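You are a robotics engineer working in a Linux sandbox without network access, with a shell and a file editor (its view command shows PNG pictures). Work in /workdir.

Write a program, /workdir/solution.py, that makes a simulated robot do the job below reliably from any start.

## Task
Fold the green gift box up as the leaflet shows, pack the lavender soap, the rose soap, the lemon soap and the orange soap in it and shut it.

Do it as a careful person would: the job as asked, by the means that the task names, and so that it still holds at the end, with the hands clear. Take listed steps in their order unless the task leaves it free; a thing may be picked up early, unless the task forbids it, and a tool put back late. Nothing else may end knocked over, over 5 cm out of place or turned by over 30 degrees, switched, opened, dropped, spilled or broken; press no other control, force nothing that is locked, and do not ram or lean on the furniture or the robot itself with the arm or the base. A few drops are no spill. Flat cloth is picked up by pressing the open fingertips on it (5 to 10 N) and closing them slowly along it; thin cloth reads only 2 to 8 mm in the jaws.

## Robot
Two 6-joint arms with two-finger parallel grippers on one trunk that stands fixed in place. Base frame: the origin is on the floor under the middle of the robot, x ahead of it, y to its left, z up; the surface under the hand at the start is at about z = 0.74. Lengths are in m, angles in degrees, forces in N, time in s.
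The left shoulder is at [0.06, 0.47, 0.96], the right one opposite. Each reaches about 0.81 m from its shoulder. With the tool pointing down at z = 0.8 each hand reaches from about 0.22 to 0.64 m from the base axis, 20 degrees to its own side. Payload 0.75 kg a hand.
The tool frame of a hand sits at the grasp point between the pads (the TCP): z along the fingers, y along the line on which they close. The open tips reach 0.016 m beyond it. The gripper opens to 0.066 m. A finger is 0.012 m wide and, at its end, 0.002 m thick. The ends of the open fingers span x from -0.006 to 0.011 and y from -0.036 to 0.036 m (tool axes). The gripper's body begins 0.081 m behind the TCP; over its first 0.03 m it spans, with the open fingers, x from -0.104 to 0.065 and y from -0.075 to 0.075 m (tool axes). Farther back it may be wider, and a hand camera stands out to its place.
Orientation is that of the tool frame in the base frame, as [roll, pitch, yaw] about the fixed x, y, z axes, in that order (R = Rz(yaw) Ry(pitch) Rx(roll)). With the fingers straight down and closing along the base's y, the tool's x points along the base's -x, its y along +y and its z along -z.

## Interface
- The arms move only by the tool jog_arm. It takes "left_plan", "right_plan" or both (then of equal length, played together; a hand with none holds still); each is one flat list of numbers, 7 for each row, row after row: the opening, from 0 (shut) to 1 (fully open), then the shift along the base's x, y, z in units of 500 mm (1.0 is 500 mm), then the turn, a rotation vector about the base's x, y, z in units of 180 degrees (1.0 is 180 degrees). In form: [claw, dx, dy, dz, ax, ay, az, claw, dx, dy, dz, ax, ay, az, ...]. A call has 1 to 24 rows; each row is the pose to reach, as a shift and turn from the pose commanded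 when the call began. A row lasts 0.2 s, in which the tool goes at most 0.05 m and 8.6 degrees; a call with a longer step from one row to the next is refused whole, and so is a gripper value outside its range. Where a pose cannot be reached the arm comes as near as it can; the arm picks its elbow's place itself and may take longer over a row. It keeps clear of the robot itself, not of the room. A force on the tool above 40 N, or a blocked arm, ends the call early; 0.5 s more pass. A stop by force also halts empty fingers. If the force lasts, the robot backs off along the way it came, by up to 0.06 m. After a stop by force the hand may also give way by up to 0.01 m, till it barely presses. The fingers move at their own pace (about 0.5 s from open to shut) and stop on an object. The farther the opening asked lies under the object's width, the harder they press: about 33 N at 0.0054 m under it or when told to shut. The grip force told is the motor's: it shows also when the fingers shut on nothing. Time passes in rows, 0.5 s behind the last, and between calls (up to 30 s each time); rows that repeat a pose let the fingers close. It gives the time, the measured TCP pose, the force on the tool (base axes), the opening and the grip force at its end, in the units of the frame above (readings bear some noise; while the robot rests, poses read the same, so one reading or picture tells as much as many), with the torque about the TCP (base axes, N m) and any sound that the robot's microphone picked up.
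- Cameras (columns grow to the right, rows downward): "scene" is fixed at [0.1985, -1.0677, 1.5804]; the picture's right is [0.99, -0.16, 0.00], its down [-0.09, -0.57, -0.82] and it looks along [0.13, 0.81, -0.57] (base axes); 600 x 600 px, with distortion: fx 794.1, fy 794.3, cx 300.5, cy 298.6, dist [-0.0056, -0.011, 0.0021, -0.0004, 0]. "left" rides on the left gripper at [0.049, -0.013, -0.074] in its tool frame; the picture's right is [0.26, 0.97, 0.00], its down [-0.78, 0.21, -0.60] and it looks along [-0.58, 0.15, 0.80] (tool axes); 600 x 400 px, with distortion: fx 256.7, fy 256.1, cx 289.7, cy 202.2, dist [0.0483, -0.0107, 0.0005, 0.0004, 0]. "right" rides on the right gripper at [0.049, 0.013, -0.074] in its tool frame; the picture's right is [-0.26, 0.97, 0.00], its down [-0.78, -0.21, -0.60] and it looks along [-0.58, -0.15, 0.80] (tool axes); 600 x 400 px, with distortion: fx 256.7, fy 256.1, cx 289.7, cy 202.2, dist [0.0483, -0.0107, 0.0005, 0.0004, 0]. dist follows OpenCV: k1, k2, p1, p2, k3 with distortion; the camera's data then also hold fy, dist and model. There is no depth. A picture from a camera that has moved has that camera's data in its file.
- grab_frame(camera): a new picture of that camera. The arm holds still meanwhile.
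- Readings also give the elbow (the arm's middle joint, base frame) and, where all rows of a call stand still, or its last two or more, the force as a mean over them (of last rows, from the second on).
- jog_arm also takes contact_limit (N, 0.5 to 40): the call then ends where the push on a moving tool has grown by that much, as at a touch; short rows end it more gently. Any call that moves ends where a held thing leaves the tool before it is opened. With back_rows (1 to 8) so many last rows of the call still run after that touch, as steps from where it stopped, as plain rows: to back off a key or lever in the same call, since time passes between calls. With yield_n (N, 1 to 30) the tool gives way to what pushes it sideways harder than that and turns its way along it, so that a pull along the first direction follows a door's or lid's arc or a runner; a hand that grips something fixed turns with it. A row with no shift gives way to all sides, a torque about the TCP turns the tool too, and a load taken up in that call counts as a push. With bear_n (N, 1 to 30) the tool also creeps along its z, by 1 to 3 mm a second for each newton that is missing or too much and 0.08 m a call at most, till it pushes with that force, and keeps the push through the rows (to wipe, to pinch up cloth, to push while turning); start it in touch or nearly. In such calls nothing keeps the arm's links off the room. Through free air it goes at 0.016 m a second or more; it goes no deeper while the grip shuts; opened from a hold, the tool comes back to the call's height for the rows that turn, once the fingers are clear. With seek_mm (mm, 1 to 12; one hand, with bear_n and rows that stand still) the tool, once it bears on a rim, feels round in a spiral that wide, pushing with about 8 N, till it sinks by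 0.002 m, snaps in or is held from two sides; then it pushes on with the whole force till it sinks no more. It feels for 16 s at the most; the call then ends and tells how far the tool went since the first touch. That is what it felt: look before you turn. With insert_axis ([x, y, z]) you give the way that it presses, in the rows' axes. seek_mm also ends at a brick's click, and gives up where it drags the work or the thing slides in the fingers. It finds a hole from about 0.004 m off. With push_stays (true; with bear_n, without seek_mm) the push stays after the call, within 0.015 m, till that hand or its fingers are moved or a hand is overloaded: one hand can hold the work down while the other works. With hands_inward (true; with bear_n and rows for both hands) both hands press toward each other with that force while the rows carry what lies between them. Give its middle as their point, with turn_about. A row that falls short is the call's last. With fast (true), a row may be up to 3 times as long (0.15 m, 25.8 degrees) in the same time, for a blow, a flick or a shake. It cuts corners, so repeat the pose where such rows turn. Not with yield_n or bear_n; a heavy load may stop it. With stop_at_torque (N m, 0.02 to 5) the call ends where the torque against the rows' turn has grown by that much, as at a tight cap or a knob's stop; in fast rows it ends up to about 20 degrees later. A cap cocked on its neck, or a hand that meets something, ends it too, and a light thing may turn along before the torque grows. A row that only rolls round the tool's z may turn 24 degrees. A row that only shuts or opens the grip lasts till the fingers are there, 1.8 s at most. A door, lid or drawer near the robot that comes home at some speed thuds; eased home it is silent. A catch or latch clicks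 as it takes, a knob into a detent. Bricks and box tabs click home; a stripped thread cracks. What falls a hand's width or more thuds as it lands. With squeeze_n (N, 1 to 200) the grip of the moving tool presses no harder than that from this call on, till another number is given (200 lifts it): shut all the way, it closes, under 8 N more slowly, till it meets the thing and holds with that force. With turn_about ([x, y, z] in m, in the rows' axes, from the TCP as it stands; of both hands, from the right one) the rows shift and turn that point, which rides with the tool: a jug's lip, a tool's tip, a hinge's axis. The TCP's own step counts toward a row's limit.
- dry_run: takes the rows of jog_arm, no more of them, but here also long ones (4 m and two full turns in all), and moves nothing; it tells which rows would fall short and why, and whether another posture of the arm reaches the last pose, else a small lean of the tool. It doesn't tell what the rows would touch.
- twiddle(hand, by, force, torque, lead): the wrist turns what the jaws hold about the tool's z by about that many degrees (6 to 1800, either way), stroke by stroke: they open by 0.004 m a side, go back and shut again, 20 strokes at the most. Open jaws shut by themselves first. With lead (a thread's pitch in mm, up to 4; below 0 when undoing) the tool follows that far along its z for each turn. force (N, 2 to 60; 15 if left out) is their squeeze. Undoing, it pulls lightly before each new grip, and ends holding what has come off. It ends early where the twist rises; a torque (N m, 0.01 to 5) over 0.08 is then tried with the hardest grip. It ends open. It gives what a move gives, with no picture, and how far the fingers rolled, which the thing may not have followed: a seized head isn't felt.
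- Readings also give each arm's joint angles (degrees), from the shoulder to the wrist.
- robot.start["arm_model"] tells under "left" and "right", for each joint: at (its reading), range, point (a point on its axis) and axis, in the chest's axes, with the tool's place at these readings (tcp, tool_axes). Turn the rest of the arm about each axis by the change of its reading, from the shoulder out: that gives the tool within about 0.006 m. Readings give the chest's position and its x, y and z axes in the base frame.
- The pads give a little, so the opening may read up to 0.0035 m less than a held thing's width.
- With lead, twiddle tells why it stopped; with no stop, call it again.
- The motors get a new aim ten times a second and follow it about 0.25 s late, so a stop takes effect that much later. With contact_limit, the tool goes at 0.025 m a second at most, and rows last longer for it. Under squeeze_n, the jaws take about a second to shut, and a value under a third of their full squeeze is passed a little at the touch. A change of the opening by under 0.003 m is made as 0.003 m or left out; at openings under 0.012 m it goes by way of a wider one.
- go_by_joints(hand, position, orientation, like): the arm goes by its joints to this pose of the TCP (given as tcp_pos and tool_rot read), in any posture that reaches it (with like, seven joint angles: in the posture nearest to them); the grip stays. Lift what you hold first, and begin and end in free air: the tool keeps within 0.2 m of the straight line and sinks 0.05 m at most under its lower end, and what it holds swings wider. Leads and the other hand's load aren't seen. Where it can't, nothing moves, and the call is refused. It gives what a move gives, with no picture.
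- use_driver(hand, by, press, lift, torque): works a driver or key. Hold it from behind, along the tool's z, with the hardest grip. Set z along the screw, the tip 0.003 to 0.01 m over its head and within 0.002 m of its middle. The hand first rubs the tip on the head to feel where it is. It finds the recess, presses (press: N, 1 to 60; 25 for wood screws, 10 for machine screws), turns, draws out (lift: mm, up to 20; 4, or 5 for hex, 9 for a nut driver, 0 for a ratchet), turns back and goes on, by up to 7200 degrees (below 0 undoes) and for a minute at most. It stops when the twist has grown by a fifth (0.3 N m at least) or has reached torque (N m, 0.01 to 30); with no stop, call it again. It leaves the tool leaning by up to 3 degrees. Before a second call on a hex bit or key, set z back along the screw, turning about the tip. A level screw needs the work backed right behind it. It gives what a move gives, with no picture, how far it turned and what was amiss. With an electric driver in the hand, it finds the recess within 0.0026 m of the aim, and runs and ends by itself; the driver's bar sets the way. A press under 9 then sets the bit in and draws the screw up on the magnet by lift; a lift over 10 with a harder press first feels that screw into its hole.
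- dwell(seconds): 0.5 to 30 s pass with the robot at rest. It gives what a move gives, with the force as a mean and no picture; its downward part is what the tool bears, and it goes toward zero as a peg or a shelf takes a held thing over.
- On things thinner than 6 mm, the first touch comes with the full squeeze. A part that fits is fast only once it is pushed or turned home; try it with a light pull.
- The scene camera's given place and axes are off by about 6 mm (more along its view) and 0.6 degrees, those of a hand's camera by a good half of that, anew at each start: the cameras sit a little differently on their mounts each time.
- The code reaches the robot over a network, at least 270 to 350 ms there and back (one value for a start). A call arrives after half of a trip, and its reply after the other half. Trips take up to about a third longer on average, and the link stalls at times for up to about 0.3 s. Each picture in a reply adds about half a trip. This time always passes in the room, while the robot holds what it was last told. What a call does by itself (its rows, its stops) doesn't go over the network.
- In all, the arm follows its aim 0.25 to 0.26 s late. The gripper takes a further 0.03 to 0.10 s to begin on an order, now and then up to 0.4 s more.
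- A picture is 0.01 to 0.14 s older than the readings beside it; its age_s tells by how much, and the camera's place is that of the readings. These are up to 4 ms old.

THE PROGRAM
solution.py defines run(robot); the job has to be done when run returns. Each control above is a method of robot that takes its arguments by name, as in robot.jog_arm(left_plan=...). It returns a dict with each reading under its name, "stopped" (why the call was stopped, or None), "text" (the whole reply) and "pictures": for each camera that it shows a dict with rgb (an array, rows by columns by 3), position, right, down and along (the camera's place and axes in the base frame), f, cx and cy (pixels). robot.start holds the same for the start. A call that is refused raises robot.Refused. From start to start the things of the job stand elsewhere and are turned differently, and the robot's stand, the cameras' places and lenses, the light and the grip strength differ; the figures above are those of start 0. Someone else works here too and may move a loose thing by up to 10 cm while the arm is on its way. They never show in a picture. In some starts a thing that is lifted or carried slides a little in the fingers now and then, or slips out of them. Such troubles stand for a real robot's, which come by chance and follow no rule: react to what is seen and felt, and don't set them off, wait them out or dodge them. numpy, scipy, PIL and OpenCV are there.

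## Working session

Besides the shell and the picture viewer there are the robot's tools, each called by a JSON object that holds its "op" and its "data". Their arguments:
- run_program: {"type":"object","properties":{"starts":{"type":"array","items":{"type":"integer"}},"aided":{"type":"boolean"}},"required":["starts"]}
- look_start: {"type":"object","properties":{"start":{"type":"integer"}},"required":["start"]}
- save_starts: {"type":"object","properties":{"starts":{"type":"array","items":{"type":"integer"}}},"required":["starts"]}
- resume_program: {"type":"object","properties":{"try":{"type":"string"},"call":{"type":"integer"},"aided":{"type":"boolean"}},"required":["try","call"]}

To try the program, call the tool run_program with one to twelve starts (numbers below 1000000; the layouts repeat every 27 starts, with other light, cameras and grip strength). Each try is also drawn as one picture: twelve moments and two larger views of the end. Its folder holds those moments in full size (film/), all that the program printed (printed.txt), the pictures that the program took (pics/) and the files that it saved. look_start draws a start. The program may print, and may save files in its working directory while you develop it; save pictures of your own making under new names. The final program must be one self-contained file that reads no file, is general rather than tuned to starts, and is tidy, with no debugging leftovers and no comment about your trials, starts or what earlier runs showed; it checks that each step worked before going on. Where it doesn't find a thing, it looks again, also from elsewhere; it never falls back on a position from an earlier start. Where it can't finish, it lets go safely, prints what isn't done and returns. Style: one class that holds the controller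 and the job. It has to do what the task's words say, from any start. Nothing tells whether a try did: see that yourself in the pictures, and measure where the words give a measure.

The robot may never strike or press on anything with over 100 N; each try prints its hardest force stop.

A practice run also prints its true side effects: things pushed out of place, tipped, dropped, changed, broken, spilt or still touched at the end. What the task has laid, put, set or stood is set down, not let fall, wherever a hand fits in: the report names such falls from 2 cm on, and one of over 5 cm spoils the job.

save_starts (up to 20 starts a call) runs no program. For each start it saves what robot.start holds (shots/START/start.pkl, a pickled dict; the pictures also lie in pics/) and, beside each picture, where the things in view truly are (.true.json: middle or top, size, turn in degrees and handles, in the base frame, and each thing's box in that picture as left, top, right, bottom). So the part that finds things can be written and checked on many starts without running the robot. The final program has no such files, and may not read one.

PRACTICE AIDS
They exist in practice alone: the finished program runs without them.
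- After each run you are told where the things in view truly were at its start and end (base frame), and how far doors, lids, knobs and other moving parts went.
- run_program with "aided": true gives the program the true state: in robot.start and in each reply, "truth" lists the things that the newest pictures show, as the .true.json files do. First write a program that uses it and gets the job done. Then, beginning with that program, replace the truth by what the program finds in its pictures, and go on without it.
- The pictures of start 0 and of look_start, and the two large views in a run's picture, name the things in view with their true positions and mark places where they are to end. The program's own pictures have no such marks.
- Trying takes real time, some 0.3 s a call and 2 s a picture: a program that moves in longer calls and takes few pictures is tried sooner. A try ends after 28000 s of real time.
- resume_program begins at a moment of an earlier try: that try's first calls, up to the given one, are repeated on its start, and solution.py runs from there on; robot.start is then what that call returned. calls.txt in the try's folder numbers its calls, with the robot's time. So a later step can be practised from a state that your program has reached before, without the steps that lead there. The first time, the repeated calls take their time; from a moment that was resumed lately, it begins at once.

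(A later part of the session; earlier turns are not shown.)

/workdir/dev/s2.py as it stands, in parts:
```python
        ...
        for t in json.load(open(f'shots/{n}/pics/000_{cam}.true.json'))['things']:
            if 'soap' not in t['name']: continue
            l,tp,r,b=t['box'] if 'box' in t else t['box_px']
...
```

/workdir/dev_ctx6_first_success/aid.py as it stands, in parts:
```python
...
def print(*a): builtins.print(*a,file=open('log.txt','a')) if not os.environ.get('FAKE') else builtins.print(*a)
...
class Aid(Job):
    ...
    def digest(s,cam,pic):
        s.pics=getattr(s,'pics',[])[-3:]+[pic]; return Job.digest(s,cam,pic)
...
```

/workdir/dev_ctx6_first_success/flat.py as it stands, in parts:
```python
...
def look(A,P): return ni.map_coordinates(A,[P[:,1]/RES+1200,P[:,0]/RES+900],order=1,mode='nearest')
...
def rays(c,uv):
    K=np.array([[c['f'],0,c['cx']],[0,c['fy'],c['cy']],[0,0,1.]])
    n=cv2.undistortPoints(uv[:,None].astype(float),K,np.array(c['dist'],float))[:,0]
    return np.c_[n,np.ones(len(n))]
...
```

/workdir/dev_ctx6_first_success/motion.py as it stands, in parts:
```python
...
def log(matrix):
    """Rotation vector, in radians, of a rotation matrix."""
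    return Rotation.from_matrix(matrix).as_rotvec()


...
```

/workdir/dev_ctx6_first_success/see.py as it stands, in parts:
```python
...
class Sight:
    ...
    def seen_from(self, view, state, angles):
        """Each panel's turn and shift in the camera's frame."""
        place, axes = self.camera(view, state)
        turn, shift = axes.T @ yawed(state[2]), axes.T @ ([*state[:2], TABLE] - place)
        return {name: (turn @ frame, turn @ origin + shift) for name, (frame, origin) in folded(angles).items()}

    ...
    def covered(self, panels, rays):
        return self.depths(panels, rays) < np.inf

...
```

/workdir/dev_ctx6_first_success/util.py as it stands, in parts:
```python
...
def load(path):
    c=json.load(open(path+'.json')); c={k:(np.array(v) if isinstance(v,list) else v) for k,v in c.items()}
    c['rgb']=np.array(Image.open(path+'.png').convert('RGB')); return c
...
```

View /workdir/start0/pics/000_scene.png

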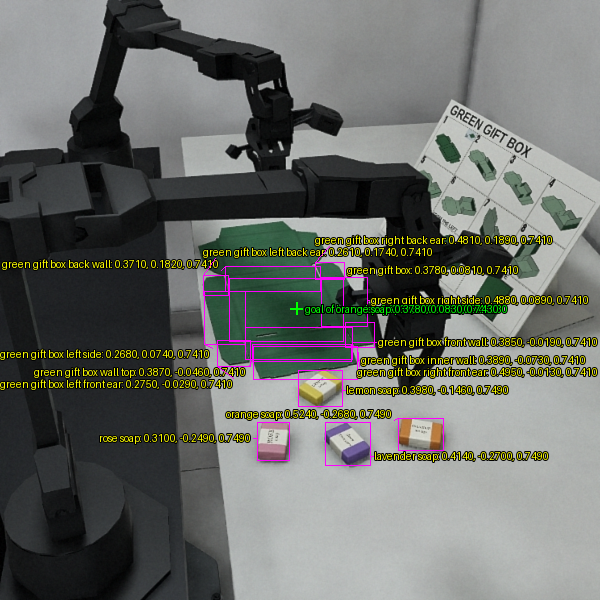

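```bash
cd /workdir; sed -i "s/if 'soap' not in t\['name'\]: continue/if 'soap' not in t['name'] or 'box' not in t: continue/" dev/s2.py; python3 dev/s2.py; cat dev/lay.py; cat dev/check.py
```

```text
lavender soap 59 [0.18 0.41] [0.14 0.31] [0.23 0.48] ang [58.79 66.7  70.1 ]
orange soap 57 [ 0.37 -0.51] [ 0.16 -0.61] [0.48 0.38] ang [-60.36 -54.51  67.2 ]
lemon soap 57 [ 0.07 -0.61] [ 0.02 -0.72] [ 0.11 -0.47] ang [-88.34 -83.26 -80.38]
rose soap 54 [0.3  0.08] [ 0.23 -0.19] [0.4  0.13] ang [-37.36  15.7   21.08]
import json,glob,pickle,numpy as np,cv2
for f in ('motion','geo'): exec(open(f'dev/{f}.py').read())
TP=json.load(open('dev/true_pose.json'))
W=np.full((4*330,7*230,3),255,np.uint8); ALL={}
for n in range(27):
    T={}
    for f in glob.glob(f'shots/{n}/pics/*.true.json'):
        for t in json.load(open(f))['things']: T[t['name']]=t
    ALL[n]={k:t for k,t in T.items() if 'gift' not in k}
    ox,oy=230*(n%7),330*(n//7)
    P=lambda p:(int(ox+(p[0]-100)*.3),int(oy+(600-p[1])*.3))
    b=TP[str(n)] if isinstance(TP,dict) else TP[n]; b=np.array(b,float); b[:2]*=1000 if abs(b[0])<2 else 1
    for name,p in PANELS.items():
        o=np.c_[p[3],np.zeros(len(p[3]))]
        cv2.fillPoly(W,[np.array([P(q) for q in o@yawed(b[2]).T+[*b[:2],0]])],(90,170,90))
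        cv2.polylines(W,[np.array([P(q) for q in o@yawed(8).T+[375,20,0]])],1,(200,200,200))
    for k,t in ALL[n].items():
        if 'size' not in t or 'centre' not in t: continue
        sx,sy=np.array(t['size'][:2])*500; o=np.array([[sx,sy,0],[-sx,sy,0],[-sx,-sy,0],[sx,-sy,0]])@yawed(t.get('yaw',0)).T+np.array(t['centre'])*1000
        col={'lavender':(200,90,130),'rose':(180,120,255),'lemon':(0,220,220),'orange':(0,130,255)}.get(k.split()[0])
        (cv2.fillPoly(W,[np.array([P(q) for q in o])],col) if col else cv2.polylines(W,[np.array([P(q) for q in o])],1,(0,0,0)))
    cv2.line(W,P((150,-260)),P((700,-260)),(255,0,0)); cv2.putText(W,str(n),(ox+3,oy+14),0,.5,(0,0,0)); cv2.rectangle(W,(ox,oy),(ox+230,oy+330),(0,0,0))
cv2.imwrite('dev/v.png',W); print({k for n in ALL for k in ALL[n]}); print([(n,len([k for k in ALL[n] if 'soap' in k])) for n in ALL if len([k for k in ALL[n] if 'soap' in k])<4])
from scipy.spatial import cKDTree
def _box(x,y,z,d=9):
    g=[np.linspace(a,b,max(2,int(abs(b-a)/d)+2)) for a,b in (x,y,z)]
    P=np.stack(np.meshgrid(*g,indexing='ij'),-1); m=np.ones(P.shape[:3],bool); m[1:-1,1:-1,1:-1]=False
    return P[m]
def _finger(t):
    return [(x,y,16-t) for x in np.linspace(max(-30,-1-.364*t),min(28,8+.176*t),3) for y in (.096*t,min(27,2+.477*t))]
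_FING=np.array([p for t in range(0,88,4) for p in _finger(t)])
def _body(h):
    c=-13 if h=='left' else 13
    return np.vstack([_box((-35,20),(-75,75),(-100,-72)),_box((45,65),(c-14,c+14),(-97,-75)),_box((20,45),(c-8,c+8),(-110,-95)),_box((-115,-60),(-21,21),(-140,-90)),_box((-60,-35),(-15,15),(-130,-105)),_box((-32,28),(-30,30),(-235,-100),12)])
_BODY={h:_body(h) for h in HANDS}
def cloud(h,pose,q=None,s=None):
    p,R,w=pose
    f=np.vstack([(_FING+[0,w/2,0])*[1,k,1] for k in (1,-1)])@R.T+p
    b=_BODY[h]@R.T+p
    if q is not None:
        wr=p-200*R[:,2]; ax=s.forward(h,q)[2][3:,3]; ax=ax*np.sign(ax@(np.array([60,470 if h=='left' else -470,1100])-wr))
        e1=np.cross(ax,[0,0,1]); e1/=np.linalg.norm(e1); e2=np.cross(ax,e1)
        b=np.vstack([b]+[wr+np.arange(-20,300,20)[:,None]*ax+30*(np.cos(a)*e1+np.sin(a)*e2) for a in np.arange(8)*np.pi/4])
    return f,b
def _fill(o):
    o=np.array(o,np.float32); lo,hi=o.min(0),o.max(0)
    g=[(u,v) for u in np.arange(lo[0],hi[0],7) for v in np.arange(lo[1],hi[1],7) if cv2.pointPolygonTest(o,(float(u),float(v)),False)>0]
    e=[a+(b-a)*k for a,b in zip(o,np.roll(o,1,0)) for k in np.arange(0,1,4/np.linalg.norm(b-a))]
    P=np.array(g+e); return np.c_[P,0*P[:,0]]
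_PAN={n:_fill(p[3]) for n,p in PANELS.items()}
def boxcloud(s,angles,skip=()):
    return np.vstack([s.world(_PAN[n]@R.T+t) for n,(R,t) in folded(angles).items() if n not in skip])
def platform(P):
    d=np.maximum(np.c_[P[:,0]-175,0*P[:,0],np.maximum(P[:,2]-850,780-P[:,2])],0); return np.linalg.norm(d,axis=1).min()
def reach(h,pose): return 600-np.linalg.norm(pose[0]-200*pose[1][:,2]-[60,470 if h=='left' else -470,960])
def clear(s,poses,angles,qs=None):
    """clearances: hands, and for each hand reach, platform, body to card/table"""
    C={h:cloud(h,p,qs and qs[h],s) for h,p in poses.items()}; out={}
    if len(C)==2: out['hh']=cKDTree(np.vstack(C['left'])).query(np.vstack(C['right']))[0].min()
    T=cKDTree(boxcloud(s,angles))
    for h,(f,b) in C.items():
        out[h[0]+'reach']=reach(h,poses[h]); out[h[0]+'plat']=platform(np.vstack([f,b])); out[h[0]+'body']=min(T.query(b)[0].min(),b[:,2].min()-TABLE)
        if qs: out[h[0]+'j5']=abs(np.degrees(qs[h][4]))
    return out
```

View /workdir/dev/v.png

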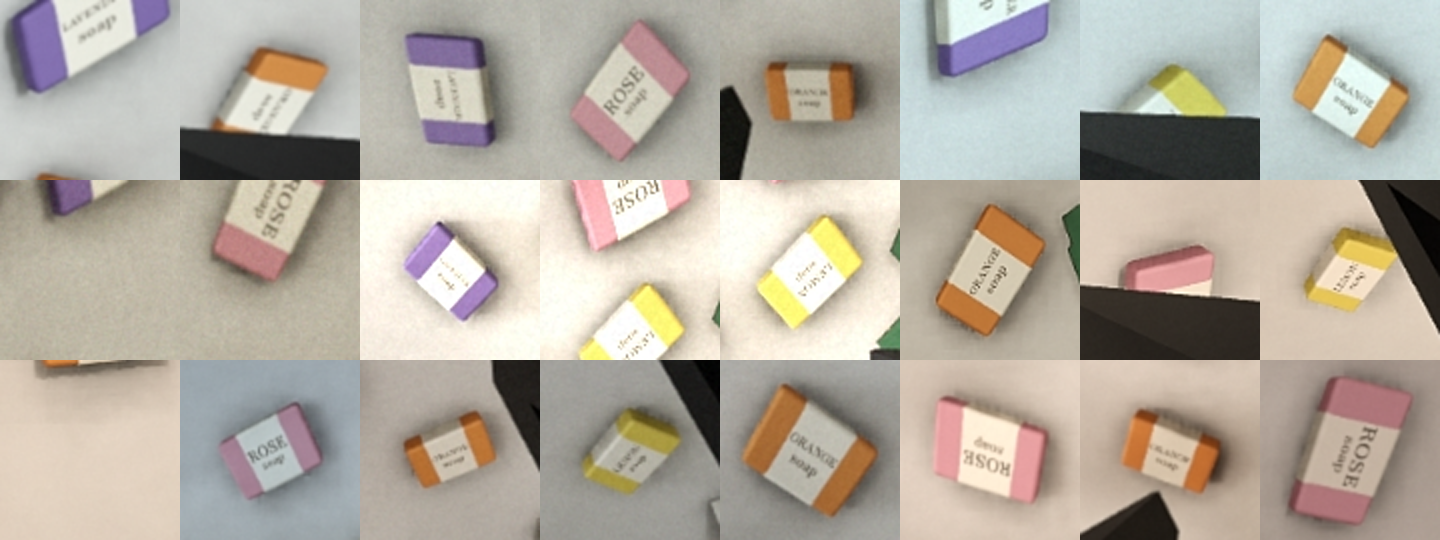

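```bash
cd /workdir; python3 dev/lay.py; grep -h LOOK runs/0[345]*/log.txt | grep -o 'wrong [0-9.]*' | sort | uniq -c | tr '\n' ' '; python3 - <<'E'
import pickle,numpy as np
for n in range(0,27,3):
    s=pickle.load(open(f'/workdir/shots/{n}/start.pkl','rb')); print(n,s['left_tcp_pos'],s['right_tcp_pos'],s['left_tool_rot'])
print(np.array(s['arm_model']['right']['range']))
E
```

```text
{'lemon soap', 'orange soap', 'lavender soap', 'leaflet', 'rose soap'}
[(18, 3)]
      9 wrong 0.00       4 wrong 0.01       2 wrong 0.02       9 wrong 0.03       4 wrong 0.04       5 wrong 0.05       6 wrong 0.06       3 wrong 0.07       9 wrong 0.08       1 wrong 0.09       1 wrong 0.10       3 wrong 0.11       4 wrong 0.12       4 wrong 0.13       3 wrong 0.14       1 wrong 0.15       2 wrong 0.16       1 wrong 0.18       3 wrong 0.20       1 wrong 0.21       2 wrong 0.22       3 wrong 0.23       1 wrong 0.24       1 wrong 0.29       1 wrong 0.30       1 wrong 0.45 0 [0.3505, 0.047, 0.9933] [0.4184, -0.4298, 1.0298] [179.3, -0.5, 179.9]
3 [0.2896, -0.0078, 0.9444] [0.3573, -0.3477, 1.0665] [179.2, -0.3, 180.0]
6 [0.3543, 0.0201, 0.9999] [0.3261, -0.3376, 1.0222] [179.3, -0.3, 179.9]
9 [0.3596, 0.2132, 1.0614] [0.2813, -0.0665, 0.946] [179.6, -0.5, 179.9]
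12 [0.3393, 0.1013, 0.9964] [0.4344, -0.3313, 0.9714] [179.3, -0.4, 179.9]
15 [0.3353, 0.1161, 1.0388] [0.3652, -0.2036, 1.0445] [179.4, -0.3, 179.9]
18 [0.3446, 0.0812, 1.003] [0.3907, -0.2281, 0.9713] [179.3, -0.5, 179.9]
21 [0.3903, 0.1494, 0.9454] [0.3793, -0.1753, 0.9842] [179.4, -0.6, -180.0]
24 [0.3543, 0.0167, 1.0102] [0.3858, -0.3144, 0.979] [179.1, -0.5, 179.9]
[[-175.  175.]
 [-104.   70.]
 [   0.    0.]
 [   2.  178.]
 [-175.  175.]
 [-105.  126.]
 [-175.  175.]]
```

View /workdir/dev/v.png

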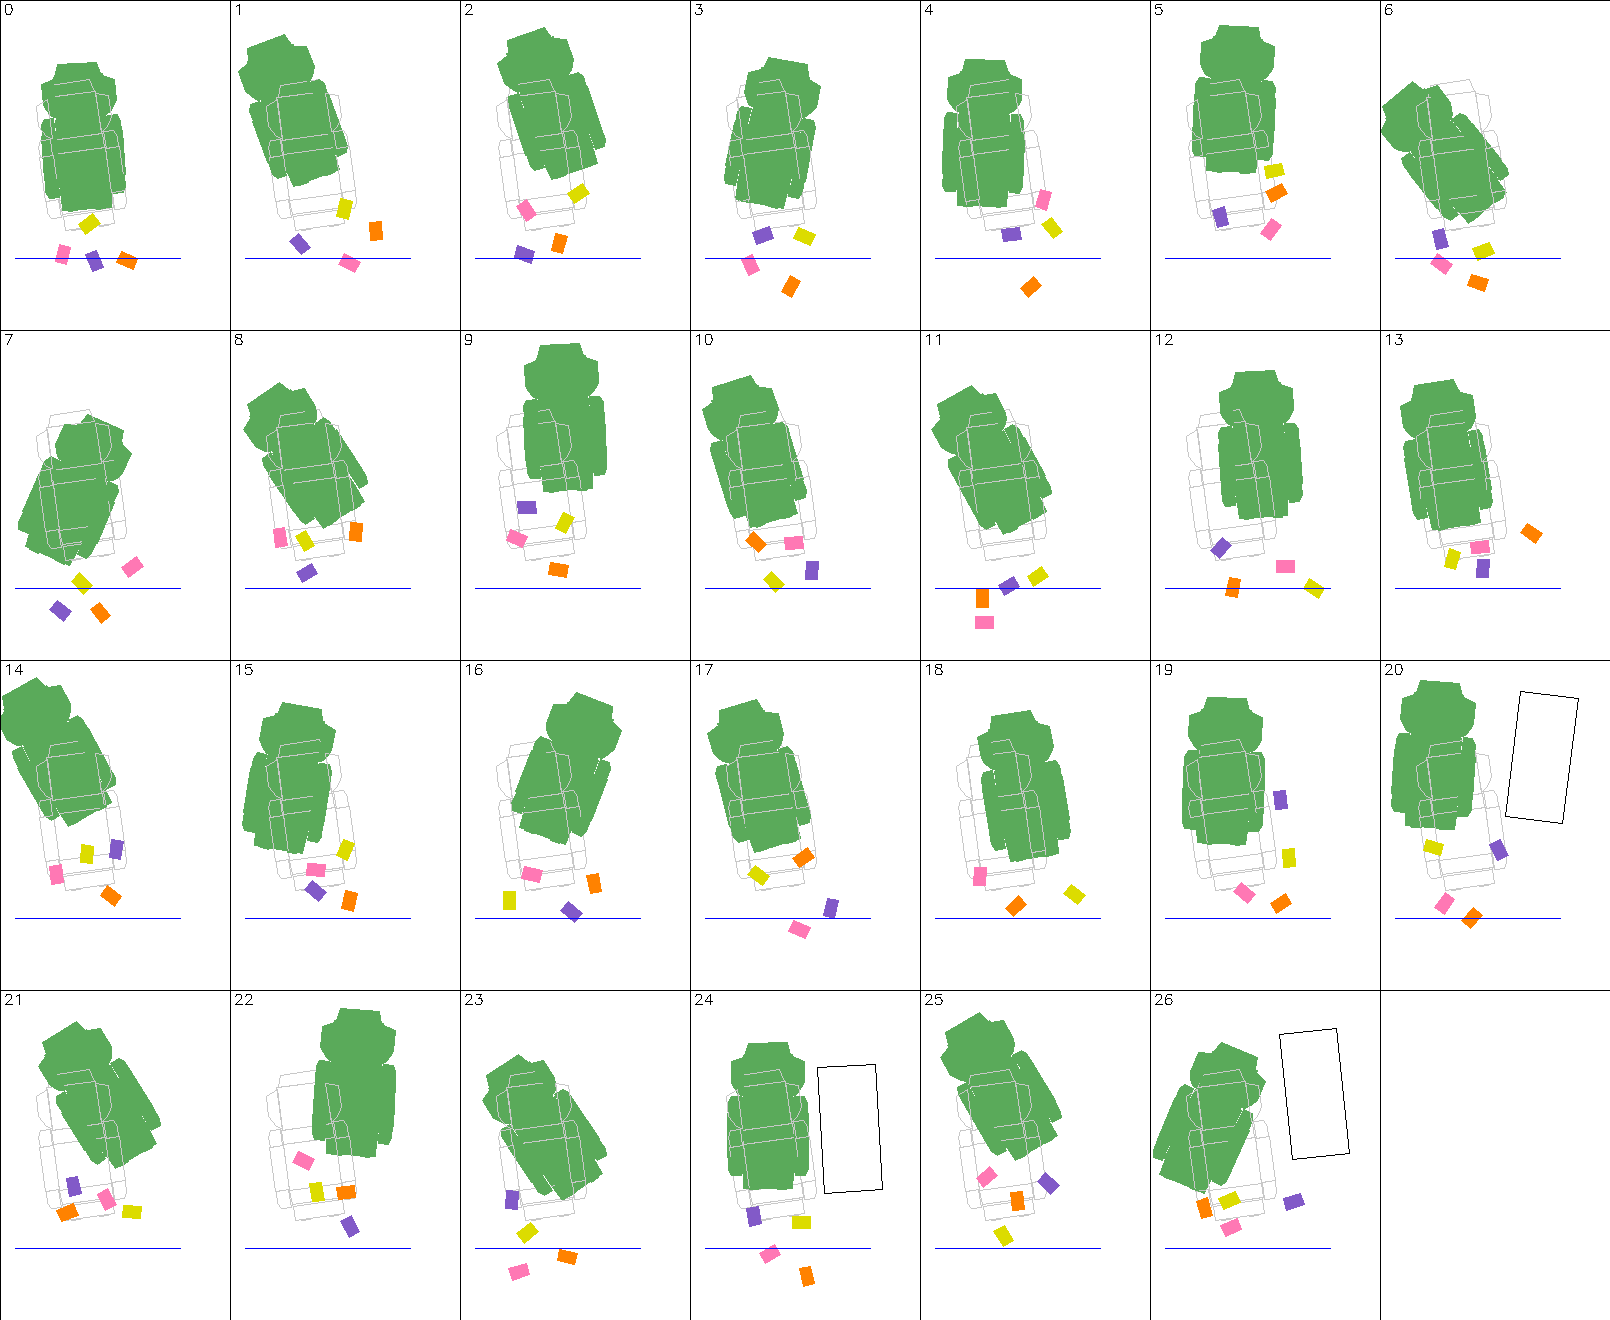

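View /workdir/shots/0/pics/000_right.png

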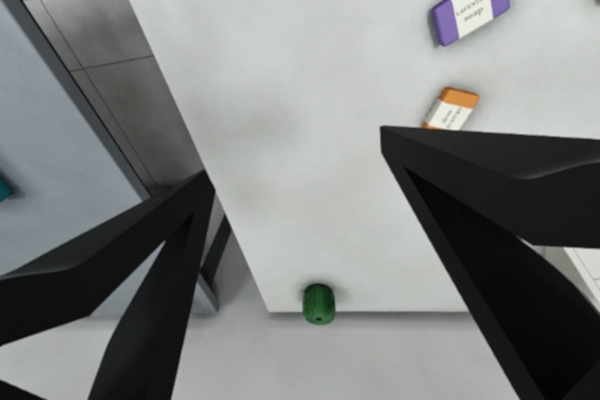

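```bash
cd /workdir; for r in 029 031 034 043 046 049 051 052 053; do echo == $r; grep -h LOOK runs/${r}_start7/log.txt | cut -c1-190; done; cat dev/ov.py
```

```text
== 029
LOOK 1 328,12,-23 err 0,2,0 n 530 wrong 0.10 est  | true  
LOOK 2 351,31,-1 err 0,3,0 n 496 wrong 0.10 est  | true  
LOOK 3 355,33,5 err 0,3,0 n 566 wrong 0.10 est  | true  
LOOK 4 356,29,5 err 1,-2,1 n 233 wrong 0.07 est  | true  
LOOK 5 355,30,6 err -1,-1,1 n 234 wrong 0.08 est rs=5 | true rs=4 
LOOK 6 354,30,6 err 0,-1,0 n 92 wrong 0.15 est rs=80 | true rs=84 rfe=-1 rbe=-1 
LOOK 7 398,19,8 err 1,3,1 n 249 wrong 0.05 est  | true rs=83 rfe=-1 rbe=-1 
LOOK 8 398,24,8 err 2,4,1 n 251 wrong 0.06 est ls=19 | true ls=21 rs=83 rfe=-1 rbe=-1 
LOOK 9 410,26,7 err 2,3,1 n 176 wrong 0.07 est ls=80 | true ls=96 rs=83 lbe=-43 rfe=-1 rbe=-1 lfe=-43 
== 031
LOOK 4 355,30,5 err 1,-1,1 n 239 wrong 0.07 est  | true  
LOOK 5 350,30,7 err 4,-2,0 n 101 wrong 0.14 est rs=86 | true rs=82 rfe=-1 rbe=-1 
LOOK 6 398,18,10 err 2,2,1 n 236 wrong 0.06 est  | true rs=81 rfe=-1 rbe=-1 
LOOK 7 419,25,9 err 0,1,0 n 229 wrong 0.06 est ls=85 | true ls=82 rs=81 rfe=-1 rbe=-1 
LOOK 8 387,17,9 err -2,6,0 n 123 wrong 0.22 est  | true ls=82 rs=81 rfe=-1 rbe=-1 
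LOOK 9 387,15,10 err -3,3,1 n 220 wrong 0.04 est  | true ls=82 rs=82 rbe=-1 
LOOK 10 396,17,14 err -2,2,0 n 198 wrong 0.06 est  | true ls=82 rs=81 lbe=-1 rbe=-1 lfe=1 
LOOK 11 371,-8,12 err -1,5,1 n 168 wrong 0.10 est  | true ls=82 rs=81 lbe=-1 rbe=-1 lfe=1 
LOOK 12 370,-5,12 err -1,7,1 n 377 wrong 0.01 est  | true ls=82 rs=82 lbe=-1 rbe=1 lfe=1 
LOOK 13 386,-9,5 err 0,7,1 n 359 wrong 0.02 est  | true ls=82 rs=82 lbe=4 rbe=1 
LOOK 14 388,-6,5 err -2,4,0 n 338 wrong 0.06 est  | true ls=82 rs=81 lbe=4 rbe=1 
LOOK 15 393,7,4 err 2,17,0 n 104 wrong 0.23 est  | true ls=82 fw=1 wt=64 rs=81 lbe=4 rbe=1 
== 034
LOOK 8 392,14,8 err -1,4,1 n 619 wrong 0.12 ls=82/82 rs=82/81 
LOOK 9 395,10,7 err 0,4,0 n 423 wrong 0.05 ls=83/82 rs=80/81 
LOOK 10 395,9,7 err 0,3,0 n 494 wrong 0.08 ls=83/82 rs=78/78 rfe=85/86 
LOOK 11 395,9,7 err -1,3,0 n 489 wrong 0.08 ls=79/79 lfe=85/84 rs=77/78 rfe=85/86 
LOOK 12 397,9,7 err -1,2,0 n 390 wrong 0.20 ls=81/77 lfe=85/84 rs=77/77 rfe=84/86 
LOOK 13 396,11,8 err -1,4,1 n 481 wrong 0.03 ls=78/77 lfe=85/84 rs=81/80 rfe=84/86 rbe=92/94 
LOOK 14 397,12,8 err -1,4,0 n 497 wrong 0.08 ls=83/82 lfe=84/84 lbe=87/88 rs=82/80 rfe=86/86 rbe=93/94 
LOOK 15 397,12,8 err -3,5,0 n 379 wrong 0.00 ls=83/82 lfe=84/84 lbe=87/88 rs=81/80 rfe=86/86 rbe=93/94 
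LOOK 16 369,9,6 err -26,-35,-3 n 265 wrong 0.14 lbe=87/88 rbe=84/93 
== 043
LOOK 15 396,11,8 err -3,4,0 n 373 wrong 0.00 ls=83/82 lfe=84/84 lbe=87/88 rs=81/80 rfe=86/86 rbe=93/94 
LOOK 16 399,14,9 err -1,4,1 n 457 wrong 0.06 fw=53/53 wt=29/31 iw=5/2 ls=82/80 lfe=84/84 lbe=87/88 rs=81/80 rfe=86/86 rbe=93/94 
== 046
LOOK 17 400,17,8 err -3,3,0 n 803 wrong 0.13 lbe=86/88 rbe=92/93 
LOOK 18 402,19,9 err -2,5,1 n 212 wrong 0.03 lbe=86/88 rbe=92/93 
LOOK 19 400,18,9 err -3,4,0 n 882 wrong 0.23 lbe=89/88 rbe=92/93 
== 049
LOOK 18 402,101,9 err -5,6,0 n 287 wrong 0.13 lbe=89/88 rbe=95/93 
LOOK 19 405,105,9 err -2,5,0 n 584 wrong 0.24 bw=37/40 lbe=89/88 rbe=92/92 
== 051
LOOK 20 374,32,7 err -6,4,1 n 304 wrong 0.11 bw=37/40 lbe=89/88 rbe=93/92 
LOOK 21 328,40,14 err -4,5,2 n 350 wrong 0.16 bw=37/40 lbe=90/88 rbe=92/92 
LOOK 22 328,39,14 err 1,1,1 n 346 wrong 0.16 bw=42/57 lf=0/-23 lbe=88/88 rbe=93/92 rlw=92/91 
LOOK 23 307,50,-33 err -6,0,0 n 402 wrong 0.12 bw=39/57 lf=0/-23 lbe=85/88 rbe=92/92 rlw=91/91 
LOOK 24 307,50,-34 err -2,7,1 n 471 wrong 0.05 bw=40/42 lbe=85/88 llw=92/91 rbe=92/92 rlw=90/90 
== 052
LOOK 25 360,-34,8 err -2,6,1 n 365 wrong 0.18 bw=39/42 lbe=88/88 llw=92/91 rbe=91/92 rlw=89/90 
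LOOK 26 360,-34,7 err -2,6,0 n 510 wrong 0.13 bw=38/40 lf=50/52 lbe=87/88 llw=92/91 rbe=90/92 rlw=89/90 
LOOK 27 361,-33,7 err -1,5,1 n 909 wrong 0.22 bw=37/40 lf=50/51 lbe=86/88 llw=92/91 rbe=86/88 rlw=89/90 
== 053
"""overlay of saved looks: python3 dev/ov.py RUN n n ... (red: truth with fitted offsets, yellow: fit, dots: edges)"""
import pickle,types,sys,glob,os
from PIL import Image
os.environ['FAKE']='1'
for f in ('motion','geo','see'): exec(open(f'dev/{f}.py').read())
np.set_printoptions(precision=1,suppress=True,linewidth=200)
class S(Motion,Sight):
    def grab(s,c): return s.digest(c,s.queue.pop(0))
def load(run,n):
    d=pickle.load(open(glob.glob(f'runs/{run}*/v{int(n):03d}.pkl')[0],'rb')); st=int(glob.glob(f'runs/{run}*')[0].split('start')[1])
    s=S(types.SimpleNamespace(start=pickle.load(open(f'shots/{st%27}/start.pkl','rb')))); s.reading=d['read']
    s.state,s.doubt,s.angles,s.locked=[x.copy() for x in (*d['pre'],set())[:4]]; s.queue=list(d['pics'][-len(d['cams']):]); return s,d
if __name__=='__main__':
  T=[]
  for n in sys.argv[2:]:
    s,d=load(sys.argv[1],n); s.look(d['cams'],d['guesses'],**d['k']); print(n,s.box-d['truth'][0],' '.join(f"{k}={v:.0f}/{d['truth'][1].get(k,0):.0f}" for k,v in s.angles.items()),s.agreed,round(s.wrong,2))
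    for c,p in zip(d['cams'],d['pics'][-len(d['cams']):]):
        v=s.digest(c,p); im=p['rgb'].copy(); im=np.clip(im*(220/np.percentile(im,95)),0,255).astype(np.uint8)
        K=np.array([[p['f'],0,p['cx']],[0,p['fy'],p['cy']],[0,0,1]]); tr=s.state.copy(); tr[BOX]=d['truth'][0]
        for px,col in ((s.lines(v,s.seen_from(v,tr,d['truth'][1]),1)[2],(255,0,0)),(s.lines(v,s.seen_from(v,s.state,s.angles),1)[2],(255,255,0)),(s.lines(v,s.seen_from(v,s.state,s.angles),2)[2],(0,0,255)),(v['cuts'],(255,0,255)),(v['edges'],(0,255,255))):
            if len(px):
                for x,y in cv2.projectPoints(np.c_[px/p['f'],np.ones(len(px))],np.zeros(3),np.zeros(3),K,np.array(p['dist'],float))[0][:,0]:
                    if abs(x)<2e3 and abs(y)<2e3: cv2.circle(im,(int(round(x)),int(round(y))),1,col,-1)
        T.append(cv2.resize(im,(600,400)))
  T+=[0*T[0]]*(len(T)%2 if len(T)>1 else 0)
  Image.fromarray(np.vstack([np.hstack(T[i:i+2]) for i in range(0,len(T),2)])).save('dev/v.png')
```

```bash
cd /workdir; cat > dev/w1.py <<'E'
import sys; A=sys.argv[1:]; sys.argv=sys.argv[:1]
exec(open('dev/ov.py').read().split("if __name__")[0])
T=[]
for a in A:
    s,d=load(*a.split('/')); s.look(d['cams'],d['guesses'],**d['k'])
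    for c,p in zip(d['cams'],d['pics'][-len(d['cams']):]):
        v=s.digest(c,p); im=p['rgb'].copy(); y,x=np.nonzero((v['green']|v['bare'])[::5,::5]); g=v['green'][y*5,x*5]
        cov=s.covered(s.seen_from(v,s.state,s.angles),s.rays(v,np.c_[x,y]*5))
        for X,Y,G,C in zip(x*5,y*5,g,cov):
            if G!=C: cv2.circle(im,(int(X),int(Y)),2,(255,0,0) if G else (0,0,255),-1)
        T.append(im)
T+=[0*T[0]]*(-len(T)%3)
Image.fromarray(np.vstack([np.hstack(T[i:i+3]) for i in range(0,len(T),3)])).resize((1500,int(len(T)/3*333))).save('dev/v.png')
E
python3 dev/w1.py 049/19 052/27 034/12 051/22
```

```text
(no output)
```

View /workdir/dev/v.png

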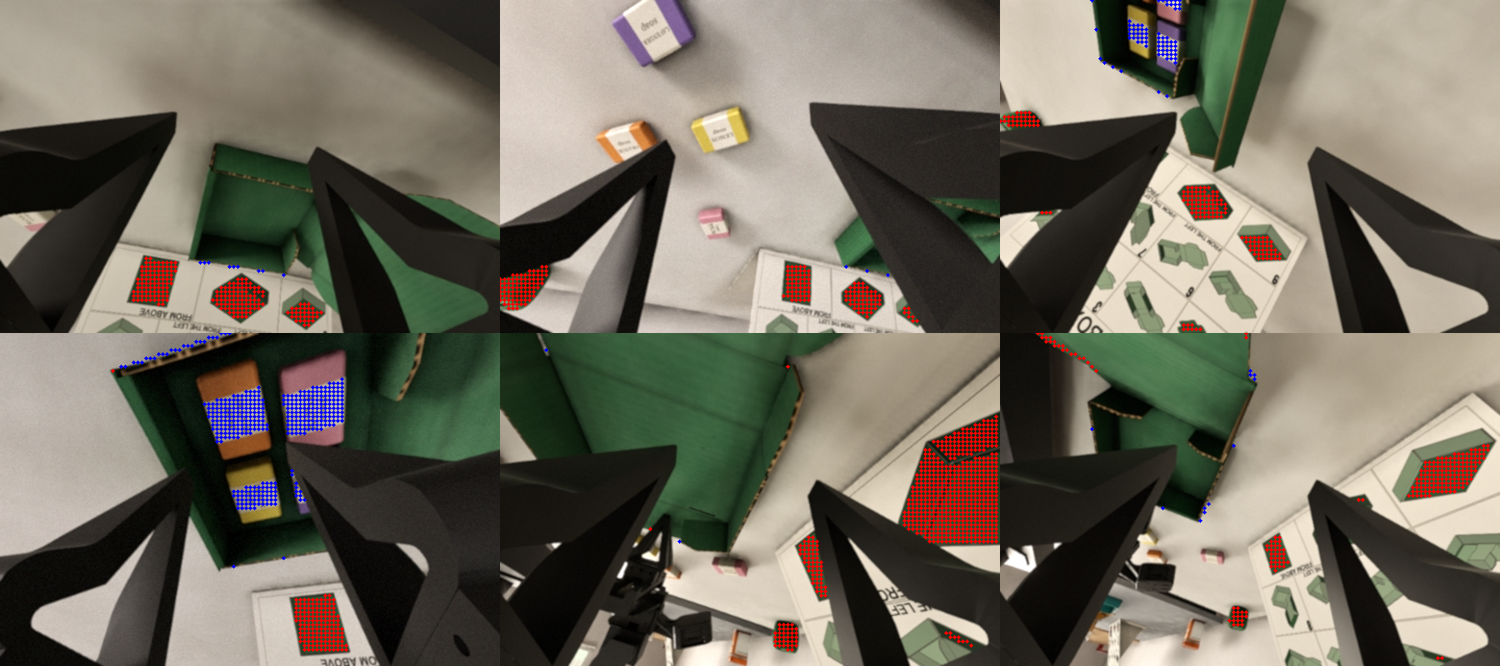

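```bash
cd /workdir; python3 - <<'E'
import pickle,glob,numpy as np
np.set_printoptions(precision=2,suppress=True)
def w(p):
    im=p['rgb'].astype(float); l=im.min(2); b=l>np.percentile(l,85); L=np.log(im+8); t=L-L[...,1:2]
    return np.r_[np.median(t[b],0)[[0,2]],np.median(l[b])]
st=pickle.load(open('shots/7/start.pkl','rb'))
D={c:[w(st['pictures'][c])] for c in ('left','right')}
for r in ('029','034','046','051','052'):
    for f in sorted(glob.glob(f'runs/{r}*/v*.pkl')):
        d=pickle.load(open(f,'rb'))
        for c,p in zip(d['cams'],d['pics'][-len(d['cams']):]): D[c].append(w(p))
for c in D: print(c); print(np.array(D[c]).T)
E
cat runs/053_start7/calls.txt | tail -5; ls runs/053_start7 runs/053_start7/film; ls -la --time-style=full-iso runs | head -20
```

```text
left
[[  0.05   0.05   0.05   0.05   0.05   0.05   0.05   0.05   0.05   0.05
    0.05   0.05   0.04   0.04   0.     0.05   0.05   0.05   0.06   0.05
    0.05   0.05]
 [ -0.09  -0.09  -0.09  -0.09  -0.09  -0.09  -0.09  -0.09  -0.09  -0.08
   -0.08  -0.08  -0.07  -0.07  -0.04  -0.09  -0.09  -0.08  -0.1   -0.09
   -0.09  -0.09]
 [184.   183.   187.   200.   189.   169.   186.   179.   188.   198.
  182.   185.   221.   226.   244.   184.   202.   183.   163.   180.
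  166.   198.  ]]
right
[[  0.05   0.05   0.05   0.05   0.06   0.06   0.06   0.05   0.05   0.05
    0.05   0.05   0.05   0.05   0.04   0.05   0.05]
 [ -0.04  -0.05  -0.05  -0.05  -0.05  -0.05  -0.04  -0.05  -0.05  -0.05
   -0.05  -0.05  -0.05  -0.05  -0.06  -0.05  -0.05]
 [185.   162.   161.   164.   148.   156.   166.   184.   187.   168.
  158.   169.   165.   198.    59.   192.   181.  ]]
395 900.9 s grab_frame
396 901.4 s grab_frame
397 902.0 s grab_frame
398 902.5 s grab_frame
399 904.0 s dwell
runs/053_start7:
calls.txt
film
film.png
log.txt
pics
printed.txt
solution.py
st_904.0.pkl

runs/053_start7/film:
00_689s.png
01_764s.png
02_813s.png
03_818s.png
04_821s.png
05_831s.png
06_840s.png
07_844s.png
08_851s.png
09_856s.png
10_901s.png
11_904s.png
total 228
drwxr-xr-x 57 agent agent 4096 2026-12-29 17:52:10.179615576 +0000 .
drwxr-xr-x  8 agent agent 4096 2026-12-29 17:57:52.696988856 +0000 ..
drwxr-xr-x  4 agent agent 4096 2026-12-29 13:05:26.846889969 +0000 003_start24
drwxr-xr-x  4 agent agent 4096 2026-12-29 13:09:26.378900072 +0000 004_start0
drwxr-xr-x  4 agent agent 4096 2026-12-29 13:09:19.166899767 +0000 004_start4
drwxr-xr-x  4 agent agent 4096 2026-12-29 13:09:24.702900001 +0000 004_start7
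drwxr-xr-x  4 agent agent 4096 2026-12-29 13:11:29.994905286 +0000 005_start0
drwxr-xr-x  4 agent agent 4096 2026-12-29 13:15:31.594915476 +0000 006_start7
drwxr-xr-x  4 agent agent 4096 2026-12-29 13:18:48.394923777 +0000 007_start7
drwxr-xr-x  4 agent agent 4096 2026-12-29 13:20:19.642927625 +0000 008_start7
drwxr-xr-x  4 agent agent 4096 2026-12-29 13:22:13.930932446 +0000 009_start7
drwxr-xr-x  4 agent agent 4096 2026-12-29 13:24:55.170939247 +0000 010_start7
drwxr-xr-x  4 agent agent 4096 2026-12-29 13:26:45.086943883 +0000 011_start7
drwxr-xr-x  4 agent agent 4096 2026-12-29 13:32:02.074957253 +0000 012_start7
drwxr-xr-x  4 agent agent 4096 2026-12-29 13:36:46.154969235 +0000 013_start7
drwxr-xr-x  4 agent agent 4096 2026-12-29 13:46:27.386993750 +0000 014_start7
drwxr-xr-x  4 agent agent 4096 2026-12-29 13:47:55.354997460 +0000 015_start7
drwxr-xr-x  4 agent agent 4096 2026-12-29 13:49:40.819001909 +0000 016_start7
drwxr-xr-x  4 agent agent 4096 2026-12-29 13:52:49.183009854 +0000 017_start7
```

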